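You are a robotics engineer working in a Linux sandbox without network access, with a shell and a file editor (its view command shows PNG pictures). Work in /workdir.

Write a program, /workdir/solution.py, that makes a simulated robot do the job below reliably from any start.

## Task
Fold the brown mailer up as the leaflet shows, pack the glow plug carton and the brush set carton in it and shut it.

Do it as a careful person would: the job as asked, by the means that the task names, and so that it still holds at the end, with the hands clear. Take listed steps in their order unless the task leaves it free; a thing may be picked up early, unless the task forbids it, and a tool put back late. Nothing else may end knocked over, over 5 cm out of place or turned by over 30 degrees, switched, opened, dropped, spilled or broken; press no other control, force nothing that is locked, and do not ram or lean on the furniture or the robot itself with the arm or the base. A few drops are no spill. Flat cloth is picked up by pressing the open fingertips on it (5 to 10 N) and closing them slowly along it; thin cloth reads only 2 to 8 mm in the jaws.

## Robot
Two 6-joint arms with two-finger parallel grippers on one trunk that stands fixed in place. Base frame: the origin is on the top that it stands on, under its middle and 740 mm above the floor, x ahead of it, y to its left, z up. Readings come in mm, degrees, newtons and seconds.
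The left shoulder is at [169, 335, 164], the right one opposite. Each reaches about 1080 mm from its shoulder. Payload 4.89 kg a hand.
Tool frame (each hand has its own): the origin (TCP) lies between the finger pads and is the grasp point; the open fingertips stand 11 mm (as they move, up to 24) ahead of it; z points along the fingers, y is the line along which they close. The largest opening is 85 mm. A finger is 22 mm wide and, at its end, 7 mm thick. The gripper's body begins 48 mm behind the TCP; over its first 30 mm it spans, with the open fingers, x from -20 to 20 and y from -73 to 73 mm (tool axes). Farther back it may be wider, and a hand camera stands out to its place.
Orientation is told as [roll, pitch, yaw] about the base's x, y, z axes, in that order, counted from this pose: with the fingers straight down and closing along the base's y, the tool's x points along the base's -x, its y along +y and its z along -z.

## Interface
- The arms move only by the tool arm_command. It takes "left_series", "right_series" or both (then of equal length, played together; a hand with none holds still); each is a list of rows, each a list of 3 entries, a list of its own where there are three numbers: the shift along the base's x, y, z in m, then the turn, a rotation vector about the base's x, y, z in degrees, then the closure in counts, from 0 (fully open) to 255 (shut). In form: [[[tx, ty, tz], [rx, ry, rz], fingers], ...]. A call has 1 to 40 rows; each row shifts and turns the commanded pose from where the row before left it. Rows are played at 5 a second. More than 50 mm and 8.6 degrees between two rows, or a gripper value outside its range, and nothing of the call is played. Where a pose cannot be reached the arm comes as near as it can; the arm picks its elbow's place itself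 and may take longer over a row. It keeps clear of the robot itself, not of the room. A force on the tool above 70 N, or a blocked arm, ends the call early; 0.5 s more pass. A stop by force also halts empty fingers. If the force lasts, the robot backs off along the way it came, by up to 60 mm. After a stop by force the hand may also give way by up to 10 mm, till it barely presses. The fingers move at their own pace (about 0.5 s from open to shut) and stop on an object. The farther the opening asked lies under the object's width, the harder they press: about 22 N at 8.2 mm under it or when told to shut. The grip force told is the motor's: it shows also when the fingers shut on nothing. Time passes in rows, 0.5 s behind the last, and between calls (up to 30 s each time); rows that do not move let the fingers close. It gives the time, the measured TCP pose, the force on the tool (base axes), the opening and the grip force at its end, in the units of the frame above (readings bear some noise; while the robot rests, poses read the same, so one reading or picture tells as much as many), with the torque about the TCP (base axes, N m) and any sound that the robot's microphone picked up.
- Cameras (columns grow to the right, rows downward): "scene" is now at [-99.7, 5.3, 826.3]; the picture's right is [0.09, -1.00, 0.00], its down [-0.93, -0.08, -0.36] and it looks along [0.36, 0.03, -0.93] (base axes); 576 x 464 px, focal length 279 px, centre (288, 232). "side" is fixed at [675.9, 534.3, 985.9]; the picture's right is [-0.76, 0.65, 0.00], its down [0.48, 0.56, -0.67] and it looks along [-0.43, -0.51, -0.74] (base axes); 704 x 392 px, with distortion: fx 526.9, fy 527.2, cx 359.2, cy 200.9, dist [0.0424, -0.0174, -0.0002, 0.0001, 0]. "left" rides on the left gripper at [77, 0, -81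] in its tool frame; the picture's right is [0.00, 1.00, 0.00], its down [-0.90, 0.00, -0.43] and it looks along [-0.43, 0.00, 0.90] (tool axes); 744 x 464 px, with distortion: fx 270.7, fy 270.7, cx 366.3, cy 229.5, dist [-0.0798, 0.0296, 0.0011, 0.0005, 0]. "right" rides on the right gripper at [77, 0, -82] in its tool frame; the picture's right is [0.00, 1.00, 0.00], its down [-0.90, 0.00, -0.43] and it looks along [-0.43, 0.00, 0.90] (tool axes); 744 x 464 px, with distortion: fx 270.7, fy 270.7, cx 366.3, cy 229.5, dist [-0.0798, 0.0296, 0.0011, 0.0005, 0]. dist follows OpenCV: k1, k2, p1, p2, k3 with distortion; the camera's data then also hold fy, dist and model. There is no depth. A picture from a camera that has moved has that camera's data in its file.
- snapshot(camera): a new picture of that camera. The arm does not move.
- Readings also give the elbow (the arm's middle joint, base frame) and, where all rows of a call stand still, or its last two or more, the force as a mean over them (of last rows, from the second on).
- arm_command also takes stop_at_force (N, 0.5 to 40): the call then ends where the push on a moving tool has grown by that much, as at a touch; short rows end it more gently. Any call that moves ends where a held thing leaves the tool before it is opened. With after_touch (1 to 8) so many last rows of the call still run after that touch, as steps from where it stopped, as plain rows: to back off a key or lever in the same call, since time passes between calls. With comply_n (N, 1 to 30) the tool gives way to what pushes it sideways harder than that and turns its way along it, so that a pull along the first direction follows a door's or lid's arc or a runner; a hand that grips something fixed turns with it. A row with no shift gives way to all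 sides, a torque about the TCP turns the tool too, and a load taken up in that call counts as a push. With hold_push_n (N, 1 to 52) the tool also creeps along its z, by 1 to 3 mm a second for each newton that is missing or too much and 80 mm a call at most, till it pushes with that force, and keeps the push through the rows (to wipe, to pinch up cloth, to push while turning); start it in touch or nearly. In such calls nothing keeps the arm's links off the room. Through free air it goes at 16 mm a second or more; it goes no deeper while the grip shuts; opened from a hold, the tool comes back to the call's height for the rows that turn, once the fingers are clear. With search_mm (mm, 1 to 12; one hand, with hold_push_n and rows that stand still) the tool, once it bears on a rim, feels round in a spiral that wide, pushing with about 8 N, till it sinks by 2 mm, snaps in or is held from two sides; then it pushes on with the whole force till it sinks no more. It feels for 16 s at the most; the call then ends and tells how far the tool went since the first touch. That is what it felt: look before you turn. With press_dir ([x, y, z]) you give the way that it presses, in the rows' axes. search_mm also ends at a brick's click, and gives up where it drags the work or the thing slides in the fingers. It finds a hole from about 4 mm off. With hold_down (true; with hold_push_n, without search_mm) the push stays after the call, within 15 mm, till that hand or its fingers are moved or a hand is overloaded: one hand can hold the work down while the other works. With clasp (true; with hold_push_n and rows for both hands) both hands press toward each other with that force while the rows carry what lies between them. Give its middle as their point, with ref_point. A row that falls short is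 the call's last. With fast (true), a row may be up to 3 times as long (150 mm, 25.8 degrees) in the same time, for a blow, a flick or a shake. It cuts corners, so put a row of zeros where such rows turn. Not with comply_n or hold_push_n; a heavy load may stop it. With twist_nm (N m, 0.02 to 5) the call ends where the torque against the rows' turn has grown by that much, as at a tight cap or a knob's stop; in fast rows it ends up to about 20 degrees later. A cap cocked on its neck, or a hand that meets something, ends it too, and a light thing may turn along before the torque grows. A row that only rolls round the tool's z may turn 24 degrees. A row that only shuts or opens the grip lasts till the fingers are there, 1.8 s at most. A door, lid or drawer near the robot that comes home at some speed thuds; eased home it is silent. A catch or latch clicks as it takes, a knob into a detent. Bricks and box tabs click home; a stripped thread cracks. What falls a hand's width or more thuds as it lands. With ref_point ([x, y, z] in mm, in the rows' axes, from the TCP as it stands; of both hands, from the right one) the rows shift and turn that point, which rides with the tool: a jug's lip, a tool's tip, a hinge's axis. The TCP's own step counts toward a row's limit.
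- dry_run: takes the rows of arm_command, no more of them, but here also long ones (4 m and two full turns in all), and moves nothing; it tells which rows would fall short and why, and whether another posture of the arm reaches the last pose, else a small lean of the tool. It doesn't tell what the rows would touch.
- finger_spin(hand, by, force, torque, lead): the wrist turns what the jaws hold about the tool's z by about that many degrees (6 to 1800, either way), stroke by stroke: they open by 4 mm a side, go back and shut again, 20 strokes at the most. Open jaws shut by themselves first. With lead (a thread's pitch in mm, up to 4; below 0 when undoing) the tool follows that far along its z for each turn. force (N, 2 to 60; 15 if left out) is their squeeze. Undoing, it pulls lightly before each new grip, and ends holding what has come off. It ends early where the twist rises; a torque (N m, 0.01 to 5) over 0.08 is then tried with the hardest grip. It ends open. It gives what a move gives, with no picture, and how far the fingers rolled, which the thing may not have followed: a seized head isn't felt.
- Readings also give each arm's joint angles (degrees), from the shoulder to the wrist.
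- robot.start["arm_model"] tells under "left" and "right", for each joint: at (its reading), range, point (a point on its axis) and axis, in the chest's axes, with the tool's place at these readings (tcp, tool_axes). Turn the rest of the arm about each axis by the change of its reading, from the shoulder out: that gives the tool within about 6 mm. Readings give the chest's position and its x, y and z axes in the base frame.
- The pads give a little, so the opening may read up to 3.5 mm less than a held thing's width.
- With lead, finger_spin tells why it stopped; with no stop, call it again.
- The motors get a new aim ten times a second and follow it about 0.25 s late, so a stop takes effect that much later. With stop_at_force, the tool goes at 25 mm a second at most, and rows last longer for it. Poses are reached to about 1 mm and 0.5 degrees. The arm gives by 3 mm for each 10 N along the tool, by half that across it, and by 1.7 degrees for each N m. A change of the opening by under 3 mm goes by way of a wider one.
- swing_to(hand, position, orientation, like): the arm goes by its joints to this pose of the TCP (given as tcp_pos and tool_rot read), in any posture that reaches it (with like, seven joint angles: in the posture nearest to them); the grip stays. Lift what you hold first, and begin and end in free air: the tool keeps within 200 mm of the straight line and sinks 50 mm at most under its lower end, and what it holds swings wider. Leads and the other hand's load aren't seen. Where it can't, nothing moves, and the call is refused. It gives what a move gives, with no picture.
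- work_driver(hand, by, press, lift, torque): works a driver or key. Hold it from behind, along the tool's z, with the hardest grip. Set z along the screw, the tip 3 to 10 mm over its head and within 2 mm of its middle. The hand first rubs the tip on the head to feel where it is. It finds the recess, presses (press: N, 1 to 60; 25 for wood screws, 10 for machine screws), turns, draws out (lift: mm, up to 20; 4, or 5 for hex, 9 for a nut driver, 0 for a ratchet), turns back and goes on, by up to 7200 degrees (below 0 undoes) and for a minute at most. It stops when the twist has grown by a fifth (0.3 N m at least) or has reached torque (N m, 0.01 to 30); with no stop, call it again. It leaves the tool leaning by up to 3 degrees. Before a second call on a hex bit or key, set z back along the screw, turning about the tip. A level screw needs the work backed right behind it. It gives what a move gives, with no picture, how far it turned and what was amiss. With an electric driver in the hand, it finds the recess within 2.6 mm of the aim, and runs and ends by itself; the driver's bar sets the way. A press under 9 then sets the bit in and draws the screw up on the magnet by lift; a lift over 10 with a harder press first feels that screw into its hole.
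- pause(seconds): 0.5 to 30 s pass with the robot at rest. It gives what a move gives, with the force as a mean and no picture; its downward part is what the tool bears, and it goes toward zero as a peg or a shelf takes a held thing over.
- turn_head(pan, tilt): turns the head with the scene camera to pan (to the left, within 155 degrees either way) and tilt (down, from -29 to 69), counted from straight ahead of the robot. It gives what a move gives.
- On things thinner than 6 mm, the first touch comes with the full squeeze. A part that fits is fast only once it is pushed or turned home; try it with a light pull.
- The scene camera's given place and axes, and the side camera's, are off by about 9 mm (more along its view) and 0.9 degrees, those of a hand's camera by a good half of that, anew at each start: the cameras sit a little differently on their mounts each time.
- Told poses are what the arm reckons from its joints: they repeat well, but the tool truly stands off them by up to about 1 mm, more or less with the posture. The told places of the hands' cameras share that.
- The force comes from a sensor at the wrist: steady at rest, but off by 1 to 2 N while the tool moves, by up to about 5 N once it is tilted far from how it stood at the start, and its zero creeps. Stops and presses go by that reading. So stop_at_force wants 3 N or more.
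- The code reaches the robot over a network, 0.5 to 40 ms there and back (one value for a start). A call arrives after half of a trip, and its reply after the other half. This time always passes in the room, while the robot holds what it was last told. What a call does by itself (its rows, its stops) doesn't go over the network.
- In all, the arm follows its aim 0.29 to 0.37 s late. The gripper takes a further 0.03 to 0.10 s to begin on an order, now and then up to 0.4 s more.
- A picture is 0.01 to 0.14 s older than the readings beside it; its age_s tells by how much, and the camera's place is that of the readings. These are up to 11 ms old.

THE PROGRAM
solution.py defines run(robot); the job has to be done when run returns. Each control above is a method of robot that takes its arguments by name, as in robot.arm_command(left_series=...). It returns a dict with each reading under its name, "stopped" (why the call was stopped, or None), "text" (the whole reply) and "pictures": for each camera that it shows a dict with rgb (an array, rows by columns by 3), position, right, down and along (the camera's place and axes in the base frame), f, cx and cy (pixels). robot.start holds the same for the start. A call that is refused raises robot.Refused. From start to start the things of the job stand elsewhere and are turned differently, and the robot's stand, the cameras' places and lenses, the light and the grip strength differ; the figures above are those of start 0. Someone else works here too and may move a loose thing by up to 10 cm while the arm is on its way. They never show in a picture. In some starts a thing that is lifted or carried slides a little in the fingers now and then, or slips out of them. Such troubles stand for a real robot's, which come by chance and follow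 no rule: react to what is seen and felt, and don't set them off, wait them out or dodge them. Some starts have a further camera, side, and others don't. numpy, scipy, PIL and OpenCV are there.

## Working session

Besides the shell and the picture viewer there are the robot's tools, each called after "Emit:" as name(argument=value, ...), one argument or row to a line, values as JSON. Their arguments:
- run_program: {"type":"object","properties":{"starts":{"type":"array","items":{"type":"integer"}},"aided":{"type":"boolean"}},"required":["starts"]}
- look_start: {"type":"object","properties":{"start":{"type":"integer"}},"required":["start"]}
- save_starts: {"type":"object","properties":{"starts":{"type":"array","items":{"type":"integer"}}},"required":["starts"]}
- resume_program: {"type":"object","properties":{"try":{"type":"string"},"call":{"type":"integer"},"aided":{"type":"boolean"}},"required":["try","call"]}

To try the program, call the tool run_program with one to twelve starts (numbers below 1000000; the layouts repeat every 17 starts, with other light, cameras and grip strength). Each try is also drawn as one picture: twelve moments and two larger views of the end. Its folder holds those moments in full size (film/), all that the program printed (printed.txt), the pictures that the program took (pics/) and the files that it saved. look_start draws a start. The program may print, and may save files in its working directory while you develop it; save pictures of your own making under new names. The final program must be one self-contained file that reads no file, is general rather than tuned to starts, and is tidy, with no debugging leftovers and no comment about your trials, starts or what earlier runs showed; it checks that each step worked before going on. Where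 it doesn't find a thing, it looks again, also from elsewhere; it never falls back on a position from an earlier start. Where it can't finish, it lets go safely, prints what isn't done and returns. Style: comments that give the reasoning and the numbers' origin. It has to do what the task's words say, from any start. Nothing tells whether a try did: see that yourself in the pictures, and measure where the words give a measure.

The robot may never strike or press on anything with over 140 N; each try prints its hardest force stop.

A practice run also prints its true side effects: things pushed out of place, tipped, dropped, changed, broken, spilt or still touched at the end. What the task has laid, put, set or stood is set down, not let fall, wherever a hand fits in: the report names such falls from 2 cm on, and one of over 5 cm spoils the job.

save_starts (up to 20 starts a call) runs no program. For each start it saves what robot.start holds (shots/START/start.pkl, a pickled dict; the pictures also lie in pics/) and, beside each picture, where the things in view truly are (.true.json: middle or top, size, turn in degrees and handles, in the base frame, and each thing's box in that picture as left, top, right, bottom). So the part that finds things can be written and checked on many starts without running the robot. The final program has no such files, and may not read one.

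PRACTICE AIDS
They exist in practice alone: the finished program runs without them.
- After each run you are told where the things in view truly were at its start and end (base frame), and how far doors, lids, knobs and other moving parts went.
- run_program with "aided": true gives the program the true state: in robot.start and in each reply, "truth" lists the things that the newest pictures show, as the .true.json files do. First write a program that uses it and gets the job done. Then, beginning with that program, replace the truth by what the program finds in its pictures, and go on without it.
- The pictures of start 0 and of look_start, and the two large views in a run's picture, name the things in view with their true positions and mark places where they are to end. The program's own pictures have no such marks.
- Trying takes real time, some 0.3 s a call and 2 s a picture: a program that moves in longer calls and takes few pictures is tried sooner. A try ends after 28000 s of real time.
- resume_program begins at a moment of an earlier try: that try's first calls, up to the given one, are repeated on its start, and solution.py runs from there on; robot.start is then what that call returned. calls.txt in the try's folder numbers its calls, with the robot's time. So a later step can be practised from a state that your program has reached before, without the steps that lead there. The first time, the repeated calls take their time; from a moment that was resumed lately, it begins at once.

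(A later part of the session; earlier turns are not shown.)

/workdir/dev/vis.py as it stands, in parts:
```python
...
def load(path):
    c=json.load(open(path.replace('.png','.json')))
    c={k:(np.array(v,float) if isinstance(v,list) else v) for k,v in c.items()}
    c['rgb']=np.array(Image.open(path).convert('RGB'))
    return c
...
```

```bash
cd /workdir; ls; ls runs | tail -8; wc -l src/*.py dev/*.py; cat src/a_geom.py src/b_arm.py
```

```text
dev
pics
runs
shots
solution.py
src
start0
035_start12
036_start12
037_start12
038_start12
039_start12
040_start12
041_start12
042_start12
  145 src/a_geom.py
  157 src/b_arm.py
   93 src/c_moves.py
   76 src/f_job.py
   23 dev/clr.py
   37 dev/dbg.py
   12 dev/dry.py
   70 dev/geo.py
  231 dev/lib.py
  142 dev/lib_old.py
    8 dev/m.py
   67 dev/plan.py
   30 dev/plan_view.py
   43 dev/search.py
   20 dev/vis.py
 1154 total
from collections import namedtuple

import cv2
import numpy as np
from scipy.spatial.transform import Rotation

# ---------------------------------------------------------------- geometry (mm, degrees)

HANDS = ('left', 'right')
OTHER = {'left': 'right', 'right': 'left'}
SIGN = {'left': 1, 'right': -1}
UP = np.array([0., 0., 1.])


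def vec(*values):
    return np.array(values, float)


def sind(a):
    return np.sin(np.radians(a))


def cosd(a):
    return np.cos(np.radians(a))


def atand(y, x):
    return np.degrees(np.arctan2(y, x))


def wrap(a):
    return (a + 180) % 360 - 180


def dot(a, b):
    return (a * b).sum(-1)


def norm(a):
    return np.linalg.norm(a, axis=-1)


def heading(a):
    return np.stack([cosd(a), sind(a), np.zeros(np.shape(a))], -1)


def turn(rotvec):
    return Rotation.from_rotvec(rotvec, degrees=True).as_matrix()


def steps(first, last, most):
    """Evenly spaced values from first to last, at most `most` apart."""
    return np.linspace(first, last, int(np.ceil(abs(last - first) / most)) + 1)


# A hand's pose: the TCP, the azimuth on which its camera stands, its lean from the vertical
# (a level vector, in degrees, towards where the wrist goes) and the opening.
Pose = namedtuple('Pose', 'tcp cam lean w')


def tool_axes(cam, lean):
    return turn(np.cross(UP, lean)) @ np.stack([heading(cam), heading(cam - 90), -UP], 1)


def tip_length(w):
    """How far the fingertips stand ahead of the TCP: they swing on links, 11 open to 24 shut."""
    return np.sqrt(57.15 ** 2 - (w / 2 - 5.6) ** 2) - 33.25


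class Frame:
    """A frame on the table. With s = -1 its Y is mirrored, so one recipe serves both sides."""

    def __init__(self, x, y, angle, s=1):
        self.origin, self.angle, self.s = vec(x, y, 0), angle, s
        self.axes = np.stack([heading(angle), s * heading(angle + 90), UP], 1)

    def side(self, s):
        return Frame(*self.origin[:2], self.angle, s)

    def world(self, points):
        return self.origin + np.asarray(points, float) @ self.axes.T

    def local(self, points):
        return (np.asarray(points, float) - self.origin) @ self.axes

    def tip(self, point, cam, w=0, lean=(0, 0), off=(0, 0)):
        """The pose with the fingertips' middle, or the spot `off` from it (tool x, y), at point."""
        cam, lean = self.angle + self.s * cam, self.axes @ vec(*lean, 0)
        spot = vec(off[0], self.s * off[1], tip_length(w))
        return Pose(self.world(point) - tool_axes(cam, lean) @ spot, cam, lean, w)


def withdrawn(pose, by):
    """The pose drawn back along the fingers."""
    return pose._replace(tcp=pose.tcp - by * tool_axes(pose.cam, pose.lean)[:, 2])


def raised(pose, by):
    return pose._replace(tcp=pose.tcp + by * UP)


# ---------------------------------------------------------------- the mailer
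# The blank as measured in pictures of it. Origin: middle of the base, X towards the lid.

CARD = 3.0
Panel = namedtuple('Panel', 'parent hinge azimuth outline')


def make_panels():
    def whole(half):
        return half + [(x, -y) for x, y in half[::-1]]

    panels = {
        'base': Panel(None, None, None, whole([(-54, 90.5), (54, 90.5)])),
        'front': Panel('base', (-54, 0), 180, whole([(-119, 87), (-54, 87)])),
        'back': Panel('base', (54, 0), 0, whole([(54, 87), (119, 87)])),
        'lid': Panel('back', (119, 0), 0, whole([(119, 80), (224, 80)])),
        'tuck': Panel('lid', (224, 0), 0, whole([(224, 74.5), (270, 74.5), (282, 60)]))}
    ear = [(57.5, 87), (116.5, 87), (115, 113), (101, 137.5), (57.5, 137.5)]
    wing = [(122, 80), (125, 95), (136, 114), (165, 135), (198, 135), (217, 80)]
    for s in (1, -1):
        for name, parent, outline in (
                ('front ear', 'front', [(-x, y) for x, y in ear]),
                ('back ear', 'back', ear),
                ('wing', 'lid', wing),
                ('outer', 'base', [(-55.5, 90.5), (55.5, 90.5), (55.5, 155.5), (-55.5, 155.5)]),
                ('top', ('outer', s), [(-55.5, 155.5), (55.5, 155.5), (51.5, 162), (-51.5, 162)]),
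                ('inner', ('top', s), [(-51.5, 162), (51.5, 162), (49, 226), (-49, 226)])):
            panels[name, s] = Panel(parent, (0, s * outline[0][1]), s * 90, [(x, s * y) for x, y in outline])
    return panels


PANELS = make_panels()


def placed(folds):
    """Each panel's rotation and shift in the mailer's frame, for these fold angles."""
    places = {'base': (np.eye(3), np.zeros(3))}
    for name, panel in PANELS.items():
        if panel.parent:
            fold = turn(np.cross(heading(panel.azimuth), UP) * folds.get(name, 0))
            hinge = vec(*panel.hinge, CARD / 2)
            rotation, shift = places[panel.parent]
            places[name] = rotation @ fold, rotation @ (hinge - fold @ hinge) + shift
    return places
# ---------------------------------------------------------------- the arms' reach
# Link lengths as robot.start['arm_model'] gives them; the radii wrap the links.

ARM_BASE = vec(60, -420, 164)
LINK_RADII = vec(70, 60, 52, 58, 42, 42, 42, 42, 20, 20, 13, 13)
MAST = (np.array([[(0, 0, 0), (-60, 0, 85), (-10, 0, 100)]], float),
        np.array([[(0, 0, 50), (25, 0, 85), (-100, 0, 800)]], float), vec(45, 30, 22))
Posture = namedtuple('Posture', 'pan elbow roll links')


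def posture(hand, pose, shifts=np.zeros((1, 3))):
    """The arm's elbow-up posture for the pose under each of the shifts, its links as capsules."""
    mirror = vec(1, -SIGN[hand], 1)
    axes = tool_axes(pose.cam, pose.lean)
    tx, tz = axes[:, 0] * mirror, axes[:, 2] * mirror
    tcp = (pose.tcp + shifts) * mirror
    base, flange = ARM_BASE + 0 * tcp, tcp - 242 * tz
    d = flange - base
    pan = atand(d[:, 1], d[:, 0]) - np.degrees(np.arcsin(np.minimum(1, 134 / norm(d[:, :2]))))
    out, across = heading(pan), heading(pan + 90)
    link = np.cross(tz, across)
    link /= norm(link)[:, None]
    wrist2 = flange - 100 * link
    wrist1 = wrist2 - 127 * across
    x, z = dot(wrist1 - base, out), (wrist1 - base)[:, 2]
    bend = np.degrees(np.arccos(np.clip((x * x + z * z - 425 ** 2 - 392 ** 2) / (2 * 425 * 392), -1, 1)))
    rise = (atand(x, z) - atand(392 * sind(bend), 425 + 392 * cosd(bend)))[:, None]
    elbow = base + 425 * (sind(rise) * out + cosd(rise) * UP)
    ty, half = np.cross(tz, tx), pose.w / 2
    knuckles, camera = tcp - 62 * tz, tcp - 90 * tz + 77 * tx
    ends = [(base - 164 * UP, base), (base, base + 150 * across),
            (base + 138 * across, elbow + 138 * across), (elbow, elbow + 150 * across),
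            (elbow + 7 * across, wrist1), (wrist1 - 10 * across, wrist2),
            (wrist2 - 15 * link, flange), (flange - 15 * tz, tcp - 100 * tz),
            (knuckles - (42 + half / 4) * ty, knuckles + (42 + half / 4) * ty),
            (camera - 10 * ty, camera + 10 * ty),
            (tcp + half * ty + 10 * tz, tcp + (half + 15) * ty - 35 * tz),
            (tcp - half * ty + 10 * tz, tcp - (half + 15) * ty - 35 * tz)]
    first, last = (np.stack(end, 1) * mirror for end in zip(*ends))
    roll = atand(dot(np.cross(tx, link), tz), -dot(link, tx))
    return Posture(-SIGN[hand] * pan, bend, roll, (first, last, LINK_RADII))


def gap(one, other):
    """The least distance between two sets of capsules."""
    u, v = (one[1] - one[0])[:, :, None], (other[1] - other[0])[:, None]
    w = one[0][:, :, None] - other[0][:, None]
    uu, uv, vv, uw, vw = dot(u, u), dot(u, v), dot(v, v), dot(u, w), dot(v, w)
    t = np.clip((uv * vw - vv * uw) / (uu * vv - uv * uv + 1e-6), 0, 1)
    k = np.clip((uv * t + vw) / vv, 0, 1)
    t = np.clip((uv * k - uw) / uu, 0, 1)
    return (norm(w + t[..., None] * u - k[..., None] * v) - one[2][:, None] - other[2]).min((1, 2))


# ---------------------------------------------------------------- moving the hands

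class Trouble(Exception):
    """A step did not go as meant."""


def blend(a, b, t):
    return Pose(*[p + (q - p) * t for p, q in zip(a[:3], b[:3])], b.w)


def unwound(hand, pose):
    """The wrist cannot roll the camera through the way the arm points: count it from there."""
    pan = posture(hand, pose).pan[0]
    return pose._replace(cam=pan + (pose.cam - pan) % 360)


def sampled(hand, way, step, swing):
    """The poses along a way, no more than step mm and swing degrees apart."""
    way = [unwound(hand, pose) for pose in way]
    path = []
    for a, b in zip(way, way[1:]):
        turned = np.hypot(b.cam - a.cam, norm(b.lean - a.lean))
        count = int(max(1, np.ceil(max(norm(b.tcp - a.tcp) / step, turned / swing) - 1e-6)))
        path += [blend(a, b, i / count) for i in range(1, count + 1)]
    return path


class Hands:
    def __init__(self, robot):
        self.robot, self.reading = robot, robot.start
        self.heard = ''
        self.opening = {h: 0 if self.reading[h + '_finger_force'] > 5 else self.width(h) for h in HANDS}
        self.aim = {h: None for h in HANDS}

    def width(self, hand):
        return self.reading[hand + '_gripper_width']

    def force(self, hand):
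        return vec(*self.reading[hand + '_force'])

    def axes(self, hand):
        told = Rotation.from_euler('xyz', self.reading[hand + '_tool_rot'], degrees=True)
        return told.as_matrix() @ np.diag([-1., 1, -1])

    def pose(self, hand):
        axes = self.axes(hand)
        back = -axes[:, 2]
        level = vec(back[0], back[1], 0)
        lean = level * atand(norm(level), back[2]) / max(norm(level), 1e-9)
        camera = turn(-np.cross(UP, lean)) @ axes[:, 0]
        return Pose(vec(*self.reading[hand + '_tcp_pos']), atand(camera[1], camera[0]), lean, self.opening[hand])

    def fingertips(self, hand):
        return self.pose(hand).tcp + tip_length(self.width(hand)) * self.axes(hand)[:, 2]

    def play(self, hand, path, **options):
        """One call through these poses. Rows count from the last aim, from which a loaded arm gives way."""
        last = self.aim[hand] or self.pose(hand)
        rows = []
        for pose in path:
            change = tool_axes(pose.cam, pose.lean) @ tool_axes(last.cam, last.lean).T
            rows.append([((pose.tcp - last.tcp) / 1000).tolist(),
                         Rotation.from_matrix(change).as_rotvec(degrees=True).tolist(),
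                         int(round(255 * (1 - pose.w / 85.2)))])
            last = pose
        self.reading = self.robot.arm_command(**{hand + '_series': rows}, **options)
        self.heard += self.reading['text']
        self.opening[hand] = last.w
        reset = self.reading['stopped'] or 'hold_push_n' in options or 'measured one' in self.reading['text']
        self.aim = {hand: None if reset or norm(self.force(hand)) < 1.2 else last, OTHER[hand]: None}
        return self.reading['stopped']

    def move(self, hand, *way, step=45, swing=8.2):
        """Go through the poses. A call also ends when something comes off the fingers: then go on."""
        path = sampled(hand, [self.aim[hand] or self.pose(hand), *way], step, swing)
        for _ in range(8):
            part, path = path[:40], path[40:]
            if self.play(hand, part):
                if 'left the tool' not in self.reading['text']:
                    raise Trouble(f'the {hand} arm was stopped: {self.reading["stopped"]}')
                here = self.pose(hand)
                nearest = int(np.argmin([norm(pose.tcp - here.tcp) for pose in part]))
                path = sampled(hand, [here, part[nearest]], step, swing) + part[nearest + 1:] + path
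            if not path:
                return
        raise Trouble(f'the {hand} arm keeps stopping')

    def feel(self, hand, pose, force):
        """Go slowly towards the pose; True if the hand touched something on the way."""
        path = sampled(hand, [self.aim[hand] or self.pose(hand), pose], 5, 8.2)
        return bool(self.play(hand, path, stop_at_force=force))

    def grip(self, hand, w):
        self.move(hand, (self.aim[hand] or self.pose(hand))._replace(w=w))

    def press(self, hand, force):
        """Press straight down and keep pressing while the other hand works."""
        self.aim[hand] = None
        if self.play(hand, [self.pose(hand)] * 3, hold_push_n=force, hold_down=True, press_dir=[0, 0, -1]):
            raise Trouble(f'the {hand} hand could not hold the mailer down')

    def wait(self, seconds):
        self.reading = self.robot.pause(seconds=seconds)
```

```bash
cd /workdir; cat src/c_moves.py src/f_job.py dev/dbg.py solution.py
```

```text
# ---------------------------------------------------------------- the hand movements of each fold
# All are given in the mailer's frame, with the working hand on its +Y side.

# A crease springs back to 0.6 of the angle at which it was held for some seconds, so each is
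# held at about 146 degrees to stand square afterwards.
DWELL = 6
STANDING = {'front': 87, 'back': 87, 'tuck': 80}


def against(f, panel, folds, point, cam, lean=(0, 0)):
    """The shut fingertips (22 x 14 mm) laid against the outside of a panel, at this flat point."""
    rotation, shift = placed(folds)[panel]
    outward = -rotation[:, 2]
    along = outward @ tool_axes(cam, vec(*lean, 0))
    reach = 11 * abs(along[0]) + 7 * abs(along[1]) + 12 * max(0, along[2])
    return f.tip(rotation @ vec(*point, 0) + shift + reach * outward, cam, 0, lean)


def base_hold(f):
    """On the base, away from the side that is worked on, leaning clear of the tuck overhead."""
    return f.tip((-21, -39, CARD), 180, 0, (-7, -3))


def flap_hold(f):
    """On the far side flap, beyond the ears, so that a wall can lie over the base."""
    return f.tip((0, -200, CARD), -90, 70)


def front_sweep(f, cam=90):
    def at(a):
        return against(f, 'front', {'front': a}, (-54 - 50, 45), cam)
    start = f.tip((-136, 45, 8), cam)
    there = [raised(start, 90), start] + [at(a) for a in steps(30, 151, 10)]
    return there, [at(a) for a in (135, 115, 95, 75)] + [raised(at(70), 60)]


def back_sweep(f, cam=90):
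    def at(a, r):
        return against(f, 'back', {'back': a}, (54 + r, 40), cam)
    start = f.tip((245, 40, 55), cam)
    there = [raised(start, 150), start] + [at(a, 156) for a in steps(30, 128, 8)]
    there += [at(128, 100), at(130, 50), at(140, 50), at(151, 50)]
    return there, [at(140, 50), at(128, 50), at(126, 156)] + [at(a, 156) for a in steps(118, 78, 8)] + [raised(at(76, 156), 60)]


def ear_sweep(f, ear):
    x, lean = (82, (-18, 42)) if ear == 'back ear' else (-80, (-8, 25))

    def at(a):
        return against(f, (ear, 1), {**STANDING, (ear, 1): a}, (x, 127), 180, lean)
    start = f.tip((np.sign(x) * 92, 150, 28), 180, 0, lean)
    there = [withdrawn(start, 70), start] + [at(a) for a in steps(-25, 153, 12)]
    return there, [at(a) for a in (135, 115, 95, 75)] + [withdrawn(at(70), 70)]


def clamp_pose(f, z=CARD, w=0, tilt=0):
    """Pinching the front wall down at its foot; tilt rocks the mailer about its far side."""
    arm = vec(0, 40.5, z)
    return f.tip(vec(-54, -90.5, 0) + turn(vec(tilt, 0, 0)) @ arm, -90, w, (0, -tilt))


def roll_way(f):
    """One finger raises the side flap, tips it over the ears and draws it down inside."""
    def at(y, z, w=0, lean=20):
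        return f.tip((-20, y, z), 180, w, (-6, lean), off=(0, -w / 2 - 7))

    def under(a, r, w):
        return at(90.5 + r * cosd(a) + 1.5 * sind(a), 1.5 + r * sind(a) - 1.5 * cosd(a), w)

    def over(a, r):
        return at(90.5 - r * sind(a) + 1.5 * cosd(a), 66.5 + r * cosd(a) + 1.5 * sind(a), 50, 20 - a / 10)
    enter = [at(245, 110), at(245, 13), at(217, 13)]
    rise = [at(90.5 + 136 * cosd(a) - 7.5, 136 * sind(a) - 20, 0 if a < 35 else 50) for a in steps(16, 65, 7)]
    rise += [under(72, 108, 50), under(80, 103, 50), under(88, 100, 50)]
    tip = [over(a, r) for a, r in ((10, 32), (25, 28), (40, 23), (55, 19), (70, 17), (90, 16))] + [at(74.5, 62, 50, 11)]
    home = [at(68, 66, 50, 12), at(56, 62, 50, 15), at(52, 55, 50, 15), at(53, 42, 46, 10), at(59, 34, 36, 5), at(67, 30, 22, 2), at(73, 30, 15, 0)]
    return enter, rise, tip, home


def edge_pose(f, panel, y, cam, u, a=0, lean=0):
    """The side of the shut fingertips at u from the hinge of a panel's free edge that stands at angle a."""
    hinge, azimuth = {'front': ((-54, y), 180), 'tuck': ((224, y), 0), 'inner': ((y, 155.5), 90)}[panel]
    out = heading(azimuth)
    point = vec(*hinge, CARD / 2) + (u * cosd(a) + 1.8 * sind(a)) * out + (u * sind(a) - 1.8 * cosd(a)) * UP
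    return f.tip(point, cam, 0, lean * out[:2], off=(-11 * np.sign(cosd(cam - azimuth)), 0))


EDGE = {'front': 65, 'tuck': 58, 'inner': 70.5}


def nudge_way(f):
    """A fingertip behind the wing rocks the back wall forward: it then settles at its most upright."""
    return [f.tip((x, 108, z), 180) for x, z in ((105, 215), (105, 135), (56, 135), (100, 135), (100, 215))]
class Job:
    def __init__(self, robot):
        self.robot, self.hands = robot, Hands(robot)
        self.frame = None

    def look(self):
        self.robot.snapshot(camera='scene')
        self.frame = self.robot.f

    def rest_pose(self, hand):
        return Pose(vec(300, SIGN[hand] * 300, 280), SIGN[hand] * 90, np.zeros(3), 0)

    def travel(self, hand, pose, height=250):
        here = self.hands.pose(hand)
        self.hands.move(hand, *[p._replace(tcp=vec(*p.tcp[:2], max(p.tcp[2], height))) for p in (here, pose)], pose)

    def retire(self, hand):
        self.travel(hand, self.rest_pose(hand))

    def hold(self, hand, pose, force):
        self.travel(hand, withdrawn(pose, 200))
        self.hands.move(hand, withdrawn(pose, 15), withdrawn(pose, 4))
        self.hands.press(hand, force)

    def let_go(self, hand):
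        self.hands.move(hand, withdrawn(self.hands.pose(hand), 200))
        self.retire(hand)

    def sweep(self, hand, there, back):
        self.travel(hand, there[0])
        self.hands.move(hand, there[1])
        self.hands.move(hand, *there[2:], step=25)
        self.hands.wait(DWELL)
        self.robot.snapshot(camera='side')
        self.hands.move(hand, *back, step=30)
        self.robot.snapshot(camera='side')

    def slide(self, hand, point, cam, goal):
        f, hands = self.frame, self.hands
        over = f.tip(point, cam, 40)
        self.travel(hand, raised(over, 60))
        hands.move(hand, over, step=30)
        hands.grip(hand, 0)
        turned = wrap(goal.angle - f.angle)
        frames = [Frame(*(f.origin + (goal.origin - f.origin) * t)[:2], f.angle + turned * t) for t in steps(0, 1, 0.125)]
        hands.move(hand, *[g.tip(point, cam) for g in frames], step=25, swing=6)
        hands.grip(hand, 40)
        hands.move(hand, raised(hands.pose(hand), 60))
        self.frame = goal

    def lift_edge(self, hand, f, panel, y, cam, top, tilt):
        hands, length = self.hands, EDGE[panel]

        def at(u, a=0):
            return edge_pose(f, panel, y, cam, u, a, tilt * a / top)
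        outward = at(1).tcp - at(0).tcp
        self.travel(hand, raised(at(length + 8), 100))
        hands.move(hand, raised(at(length + 8), 12))
        free = hands.force(hand)
        hands.move(hand, at(length + 8), step=6)
        if (hands.force(hand) - free)[2] > 7:
            raise Trouble(f'the fingers came down on the {panel} instead of beside it')
        u = length - 3.5
        for _ in range(6):
            hands.move(hand, at(u), step=5)
            push = (hands.force(hand) - free) @ outward
            if push > 12:
                break
            u -= min((14.5 - push) / 2.8, 3)
        else:
            raise Trouble(f'the edge of the {panel} was not felt')
        u += (push - 15) / 2.8
        hands.move(hand, *[at(u - 1.5 * a / top, 0.96 * a) for a in (3, 7, 12, 18, *steps(25, top, 7.5))])
        if norm(hands.force(hand) - free) < 1.5:
            raise Trouble(f'the {panel} slipped off the fingers')
        hands.move(hand, at(u + 12, top), at(u + 30, top))
"""development harness: loads src/*.py into one namespace and adds logging / truth"""
import glob,re,time
for _f in sorted(glob.glob('/workdir/src/*.py')): exec(compile(open(_f).read(),_f,'exec'))
np.set_printoptions(precision=1,suppress=True,linewidth=200)
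TN={'front wall':'front','back wall':'back','lid':'lid','tuck flap':'tuck'}
for _n,_s in (('left',1),('right',-1)):
    for _a,_b in (('front ear','front ear'),('back ear','back ear'),('lid wing','wing'),('outer wall','outer'),('wall top','top'),('inner wall','inner')): TN[_n+' '+_a]=(_b,_s)
def short(n): return n if isinstance(n,str) else ''.join(w[0] for w in n[0].split())+'+-'[n[1]<0]
def extra(text): return ' | '.join(l for l in text.split('\n') if not l.startswith(('time','left_','right_','chest','head pan','left joint','right joint','truth','stops so')))[:170]
class Spy:
    def __init__(s,robot):
        s.robot=robot; s.start=robot.start; s.Refused=robot.Refused; s.n=0; s.log=open('log.txt','w'); s.truth={}; s.f=Frame(0,0,0); s.folds={}; s.take(robot.start); s.show=False; s.hands=None
    def take(s,r):
        s.new={}
        for t in r.get('truth',[]) or []:
            n=t['name'].replace('brown mailer ',''); s.truth[n]=t
            if n in TN: s.folds[TN[n]]=s.new[TN[n]]=t['now']
            if n=='brown mailer': s.f=Frame(*t['centre'][:2],t['yaw']+90); s.new['pose']=t
    def say(s,line,show=False):
        print(line,file=s.log,flush=True)
        if show or s.show: print(line)
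    def arm_command(s,**kw):
        r=s.robot.arm_command(**kw); s.n+=1; ex=extra(r['text'])
        for h in HANDS:
            if h+'_series' in kw:
                H=Hands.__new__(Hands); H.reading=r; H.opening={h:0}; F=s.f.side(1)
                s.say(f"#{s.n} {r['time']:.0f}s {h[0]}{len(kw[h+'_series'])} tip{F.local(H.fingertips(h))} F{H.force(h)@F.axes} w{H.width(h)} oF{H.force(OTHER[h])@F.axes} el{r[h+'_joint angles'][3]:.0f} j7 {r[h+'_joint angles'][6]:.0f} {ex}",bool(ex) and 'left the tool' not in ex and 'as much as was asked' not in ex)
        return r
    def snapshot(s,camera):
        r=s.robot.snapshot(camera=camera); s.n+=1; s.take(r); t=s.new.pop('pose',None)
        s.say(f"#{s.n} {camera} "+' '.join(f'{short(k)}={v:.0f}' for k,v in s.new.items() if abs(v)>1.5)+(f" at{t['centre']} {t['yaw']+90:.0f} tilt{t['tilt']}" if t else ''),s.loud)
        return r
    loud=True
    def __getattr__(s,name):
        def call(**kw):
            r=getattr(s.robot,name)(**kw); s.n+=name!='dry_run'; s.say(f'#{s.n} {name} {kw}'); return r
        return call
import sys; sys.path.insert(0,'/workdir/dev')
from dbg import *
def run(robot):
    robot=Spy(robot); j=Job(robot); j.look(); H=j.hands; f=j.frame
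    enter,rise,tip,home=roll_way(f); robot.show=True
    H.move('left',*tip[:4],step=10); j.look()
    H.move('left',*tip[4:],step=5); j.look(); H.wait(5); j.look()
    H.move('left',*home[:3],step=6); j.look()
    H.move('left',*home[3:],step=6); j.look()
    for w in (11,0):
        H.move('left',*[f.tip((-20,87.3,26),180,w,(-6,0))]*2); j.look()
    H.grip('left',25); H.move('left',withdrawn(H.pose('left'),100)); j.look()
```

```bash
cd /workdir; ls start0/pics pics | head -80; ls runs/042_start12 runs/042_start12/pics; tail -40 runs/042_start12/log.txt; tail -30 runs/042_start12/calls.txt
```

```text
pics:
m0.png
m1.png
plans.png
t.png
wing.png

start0/pics:
000_left.json
000_left.png
000_right.json
000_right.png
000_scene.json
000_scene.png
000_side.json
000_side.png
runs/042_start12:
calls.txt
film
film.png
log.txt
pics
printed.txt
solution.py

runs/042_start12/pics:
173_scene.json
173_scene.png
174_scene.json
174_scene.png
176_scene.json
176_scene.png
178_scene.json
178_scene.png
180_scene.json
180_scene.png
182_scene.json
182_scene.png
184_scene.json
184_scene.png
186_scene.json
186_scene.png
188_scene.json
188_scene.png
191_scene.json
191_scene.png
#1 scene i+=5 front=90 t+=10 fe-=-7 o+=84 fe+=90 be+=88 back=78 be-=-9 at[237.0, -51.0, 2.0] -37 tilt0
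#2 274s l4 tip[-18.7 106.1  73.4] F[0.7 0.9 8.1] w50.8 oF[ 0.7 -6.9 25.3] el136 j7 -6 
#3 scene t+=39 front=90 i+=12 fe-=-7 o+=90 be+=91 back=78 be-=-9 at[237.0, -50.0, 2.0] -37 tilt0
#4 276s l4 tip[-18.5 104.   61.3] F[ 0.9 -0.1 13.5] w52.0 oF[ 0.6 -6.2 23.8] el136 j7 -3 
#5 scene t+=74 front=90 o+=88 i+=48 fe-=-7 be+=90 back=78 be-=-9 at[237.0, -50.0, 2.0] -37 tilt0
#6 pause {'seconds': 5}
#7 scene t+=75 front=90 o+=88 i+=48 fe-=-7 be+=89 back=79 be-=-9 at[237.0, -50.0, 2.0] -37 tilt0
#8 284s l7 tip[-19.2  81.7  48.5] F[0.1 0.5 4.2] w52.0 oF[ 0.6 -6.9 26.5] el137 j7 -2 
#9 scene t+=73 o+=90 i+=54 front=90 fe-=-7 be+=95 back=80 be-=-9 at[237.0, -50.0, 2.0] -37 tilt0
#10 286s l5 tip[-19.6  84.4  31.4] F[ 1.1 -3.8  4.4] w16.0 oF[ 0.3 -6.  23.9] el134 j7 7 
#11 scene t+=70 i+=100 o+=89 front=90 fe-=-7 be+=89 back=80 be-=-9 at[237.0, -50.0, 2.0] -37 tilt0
#12 287s l2 tip[-19.4  85.9  28.7] F[-1.   1.4  8.9] w12.4 oF[ 0.3 -6.  24.6] el134 j7 7 
#13 scene i+=108 t+=68 o+=90 front=90 be+=90 fe-=-7 back=80 be-=-9 at[237.0, -50.0, 2.0] -37 tilt0
#14 289s l2 tip[-19.5  87.3  28.1] F[-1.   4.9  7. ] w9.2 oF[ 0.2 -5.7 24.2] el134 j7 7 
#15 scene i+=112 t+=68 o+=90 front=90 be+=90 fe-=-7 back=80 be-=-9 at[237.0, -50.0, 2.0] -37 tilt0
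#16 290s l1 tip[-19.6  87.2  28.8] F[-0.3 -1.6  1.6] w25.6 oF[ 0.3 -6.3 24.9] el134 j7 7 
#17 292s l3 tip[-30.7  86.8 127.9] F[ 0.4 -1.  -0.1] w25.2 oF[ 1.  -3.6 26.1] el128 j7 7 
#18 scene front=90 fe-=-7 i+=60 t+=42 fe+=89 back=81 tuck=78 o+=51 be-=-9 be+=84 at[237.0, -49.0, 2.0] -37 tilt0
124 254.4 s arm_command
125 259.3 s arm_command
126 259.4 s snapshot
127 260.7 s arm_command
128 263.6 s arm_command
129 265.7 s arm_command
130 265.8 s snapshot
131 267.1 s arm_command
132 268.4 s arm_command
133 268.4 s snapshot
134 272.9 s arm_command
135 273.0 s snapshot
136 273.0 s snapshot
137 274.5 s arm_command
138 274.5 s snapshot
139 276.1 s arm_command
140 276.1 s snapshot
141 281.6 s pause
142 281.6 s snapshot
143 284.5 s arm_command
144 284.5 s snapshot
145 286.2 s arm_command
146 286.2 s snapshot
147 287.4 s arm_command
148 287.4 s snapshot
149 288.7 s arm_command
150 288.8 s snapshot
151 290.3 s arm_command
152 291.6 s arm_command
153 291.6 s snapshot
```

View /workdir/start0/pics/000_side.png

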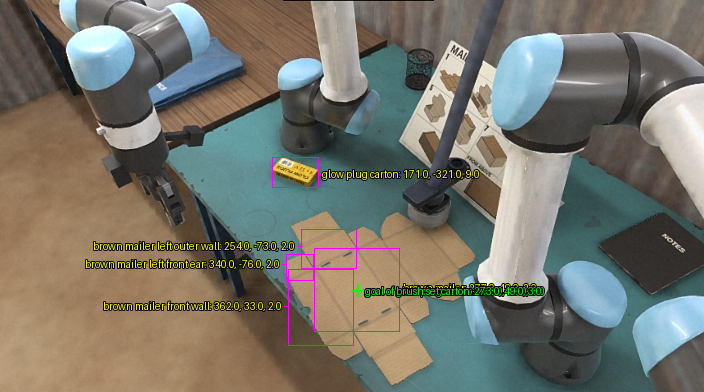

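```bash
cd /workdir; ls shots/12 shots/12/pics; python3 -c "
import json,glob
for f in glob.glob('shots/12/pics/*scene.true.json'):
    d=json.load(open(f))
    for t in d['things']: print(t)
" | cut -c1-420; cat runs/042_start12/printed.txt | tail -5
```

```text
shots/12:
pics
start.pkl

shots/12/pics:
000_left.json
000_left.png
000_left.true.json
000_right.json
000_right.png
000_right.true.json
000_scene.json
000_scene.png
000_scene.true.json
000_side.json
000_side.png
000_side.true.json
{'name': 'brown mailer', 'centre': [168.0, 50.0, 2.0], 'size': [181.0, 108.0, 3.0], 'yaw': -101.0, 'tilt': 0, 'foot_top_z': [0.0, 3.0], 'box': [246, 208, 307, 251]}
{'name': 'glow plug carton', 'centre': [295.0, 311.0, 9.0], 'size': [110.0, 52.0, 18.0], 'yaw': -126.0, 'tilt': 0, 'foot_top_z': [0.0, 18.0], 'box': [187, 175, 221, 205]}
{'name': 'brown mailer inside', 'top': [172.0, 50.0, 3.0], 'size': [137.0, 81.0], 'yaw': -101.0}
{'name': 'brush set carton', 'centre': [22.0, -226.0, 10.0], 'size': [78.0, 48.0, 19.0], 'yaw': -38.0, 'tilt': 0, 'foot_top_z': [0.0, 19.0], 'box': [349, 263, 375, 292]}
{'name': 'leaflet', 'centre': [571.0, 148.0, 133.0], 'size': [420.0, 193.0, 265.0], 'yaw': -87.0, 'tilt': 0, 'foot_top_z': [0.0, 265.0], 'box': [178, 49, 322, 149]}
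{'name': 'pen pot', 'centre': [710.0, 500.0, 49.0], 'size': [80.0, 80.0, 98.0], 'yaw': -90.0, 'tilt': 0, 'foot_top_z': [0.0, 98.0], 'box': [157, 65, 184, 103]}
{'name': 'brown mailer tuck flap', 'centre': [416.0, 2.0, 2.0], 'handles': [[437.0, -2.0, 2.0]], 'moves': 'turns', 'axis': [-0.19, -0.98, 0.0], 'pivot': [388.0, 8.0, 2.0], 'now': -0.0, 'shut_open': [90.0, 0.0], 'box': [273, 155, 316, 176]}
{'name': 'brown mailer lid', 'centre': [337.0, 18.0, 2.0], 'moves': 'turns', 'axis': [-0.19, -0.98, 0.0], 'pivot': [285.0, 28.0, 2.0], 'now': -0.0, 'shut_open': [90.0, 0.0], 'box': [264, 167, 315, 202]}
{'name': 'brown mailer right lid wing', 'centre': [317.0, -84.0, 2.0], 'handles': [[323.0, -109.0, 2.0]], 'moves': 'turns', 'axis': [-0.98, 0.19, 0.0], 'pivot': [320.0, -60.0, 2.0], 'now': 0.0, 'shut_open': [90.0, 0.0], 'box': [309, 178, 329, 202]}
{'name': 'brown mailer left lid wing', 'centre': [356.0, 119.0, 2.0], 'handles': [[371.0, 141.0, 2.0]], 'moves': 'turns', 'axis': [0.98, -0.19, 0.0], 'pivot': [350.0, 96.0, 2.0], 'now': 0.0, 'shut_open': [90.0, 0.0], 'box': [252, 168, 271, 192]}
{'name': 'brown mailer left inner wall', 'centre': [206.0, 241.0, 2.0], 'handles': [[210.0, 265.0, 2.0]], 'moves': 'turns', 'axis': [0.98, -0.19, 0.0], 'pivot': [199.0, 210.0, 2.0], 'now': 0.0, 'shut_open': [90.0, 0.0], 'box': [209, 201, 235, 232]}
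{'name': 'notebook', 'centre': [660.0, -320.0, 7.0], 'size': [155.0, 210.0, 13.0], 'yaw': -102.0, 'tilt': 0, 'foot_top_z': [0.0, 13.0], 'box': [357, 89, 405, 141]}
#14 289s l2 tip[-19.5  87.3  28.1] F[-1.   4.9  7. ] w9.2 oF[ 0.2 -5.7 24.2] el134 j7 7 
#15 scene i+=112 t+=68 o+=90 front=90 be+=90 fe-=-7 back=80 be-=-9 at[237.0, -50.0, 2.0] -37 tilt0
#16 290s l1 tip[-19.6  87.2  28.8] F[-0.3 -1.6  1.6] w25.6 oF[ 0.3 -6.3 24.9] el134 j7 7 
#17 292s l3 tip[-30.7  86.8 127.9] F[ 0.4 -1.  -0.1] w25.2 oF[ 1.  -3.6 26.1] el128 j7 7 
#18 scene front=90 fe-=-7 i+=60 t+=42 fe+=89 back=81 tuck=78 o+=51 be-=-9 be+=84 at[237.0, -49.0, 2.0] -37 tilt0
```

```bash
cd /workdir; cat dev/m.py dev/clr.py dev/vis.py; python3 dev/m.py 180,100,400,300 3 2 runs/042_start12/pics/178_scene.png runs/042_start12/pics/182_scene.png runs/042_start12/pics/188_scene.png runs/042_start12/pics/191_scene.png
```

```text
"""montage of pictures: m.py out crop(x0,y0,x1,y1) scale cols files..."""
import sys,numpy as np
from PIL import Image,ImageDraw
crop=tuple(map(int,sys.argv[1].split(','))); sc=float(sys.argv[2]); cols=int(sys.argv[3]); ims=[]
for f in sys.argv[4:]:
    im=Image.open(f).convert('RGB').crop(crop); im=im.resize((int(im.width*sc),int(im.height*sc)),Image.LANCZOS); ImageDraw.Draw(im).text((3,3),f.split('/')[-1],fill=(255,255,0)); ims.append(np.array(im))
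while len(ims)%cols: ims.append(ims[0]*0)
Image.fromarray(np.vstack([np.hstack(ims[i:i+cols]) for i in range(0,len(ims),cols)])).save('/workdir/pics/t.png')
"""clearance of the gripper's point cloud from the panels"""
import sys; sys.path.insert(0,'/workdir/dev')
from dbg import *
from geo import cloud
def pdist(P,n,T):
    R,t=T[n]; q=(P-t)@R; out=np.array(PANELS[n].outline,float); e=np.roll(out,-1,0)-out
    d=q[:,None,:2]-out; k=np.clip((d*e).sum(-1)/(e*e).sum(-1),0,1); de=np.linalg.norm(d-k[...,None]*e,axis=-1).min(1)
    cr=d[...,0]*e[:,1]-d[...,1]*e[:,0]; de[(cr>0).all(1)|(cr<0).all(1)]=0
    return np.hypot(de,q[:,2]-1.5).min()-1.5
def wcloud(p): R=tool_axes(p.cam,p.lean); return {k:p.tcp+v@R.T for k,v in cloud(p.w).items()}
def clear(p,folds,lim=8,skip=()):
    T=placed(folds); out=[]
    for k,P in wcloud(p).items():
        if P[:,2].min()<lim and k!='pad': out.append((round(P[:,2].min()),k+'-table'))
        for n in PANELS:
            if n in skip: continue
            d=pdist(P,n,T)
            if d<lim: out.append((round(d),k+'-'+short(n)))
    return ' '.join(f'{b}:{a}' for a,b in sorted(out))
def between(p,q):
    from scipy.spatial import cKDTree
    return round(cKDTree(np.vstack(list(wcloud(p).values()))).query(np.vstack(list(wcloud(q).values())))[0].min())
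F0=Frame(0,0,0)
import numpy as np, json, cv2
from PIL import Image
def load(path):
    c=json.load(open(path.replace('.png','.json')))
    c={k:(np.array(v,float) if isinstance(v,list) else v) for k,v in c.items()}
    c['rgb']=np.array(Image.open(path).convert('RGB'))
    return c
def project(c,P):
    d=np.asarray(P,float)-c['position']
    z=d@c['along']; x=d@c['right']/z; y=d@c['down']/z
    if 'dist' in c:
        k1,k2,p1,p2,k3=c['dist']; r2=x*x+y*y; s=1+k1*r2+k2*r2*r2+k3*r2**3
        x,y=x*s+2*p1*x*y+p2*(r2+2*x*x), y*s+p1*(r2+2*y*y)+2*p2*x*y
    return np.stack([c['cx']+c['f']*x,c['cy']+c.get('fy',c['f'])*y],-1)
def ortho(c,o,ang,xr,yr,res,z):
    X,Y=np.meshgrid(np.arange(xr[0],xr[1],res),np.arange(yr[1],yr[0],-res))
    a=np.radians(ang)
    P=np.stack([o[0]+X*np.cos(a)-Y*np.sin(a),o[1]+X*np.sin(a)+Y*np.cos(a),0*X+z],-1)
    uv=project(c,P).astype(np.float32)
    return cv2.remap(c['rgb'],uv[...,0],uv[...,1],cv2.INTER_CUBIC)
```

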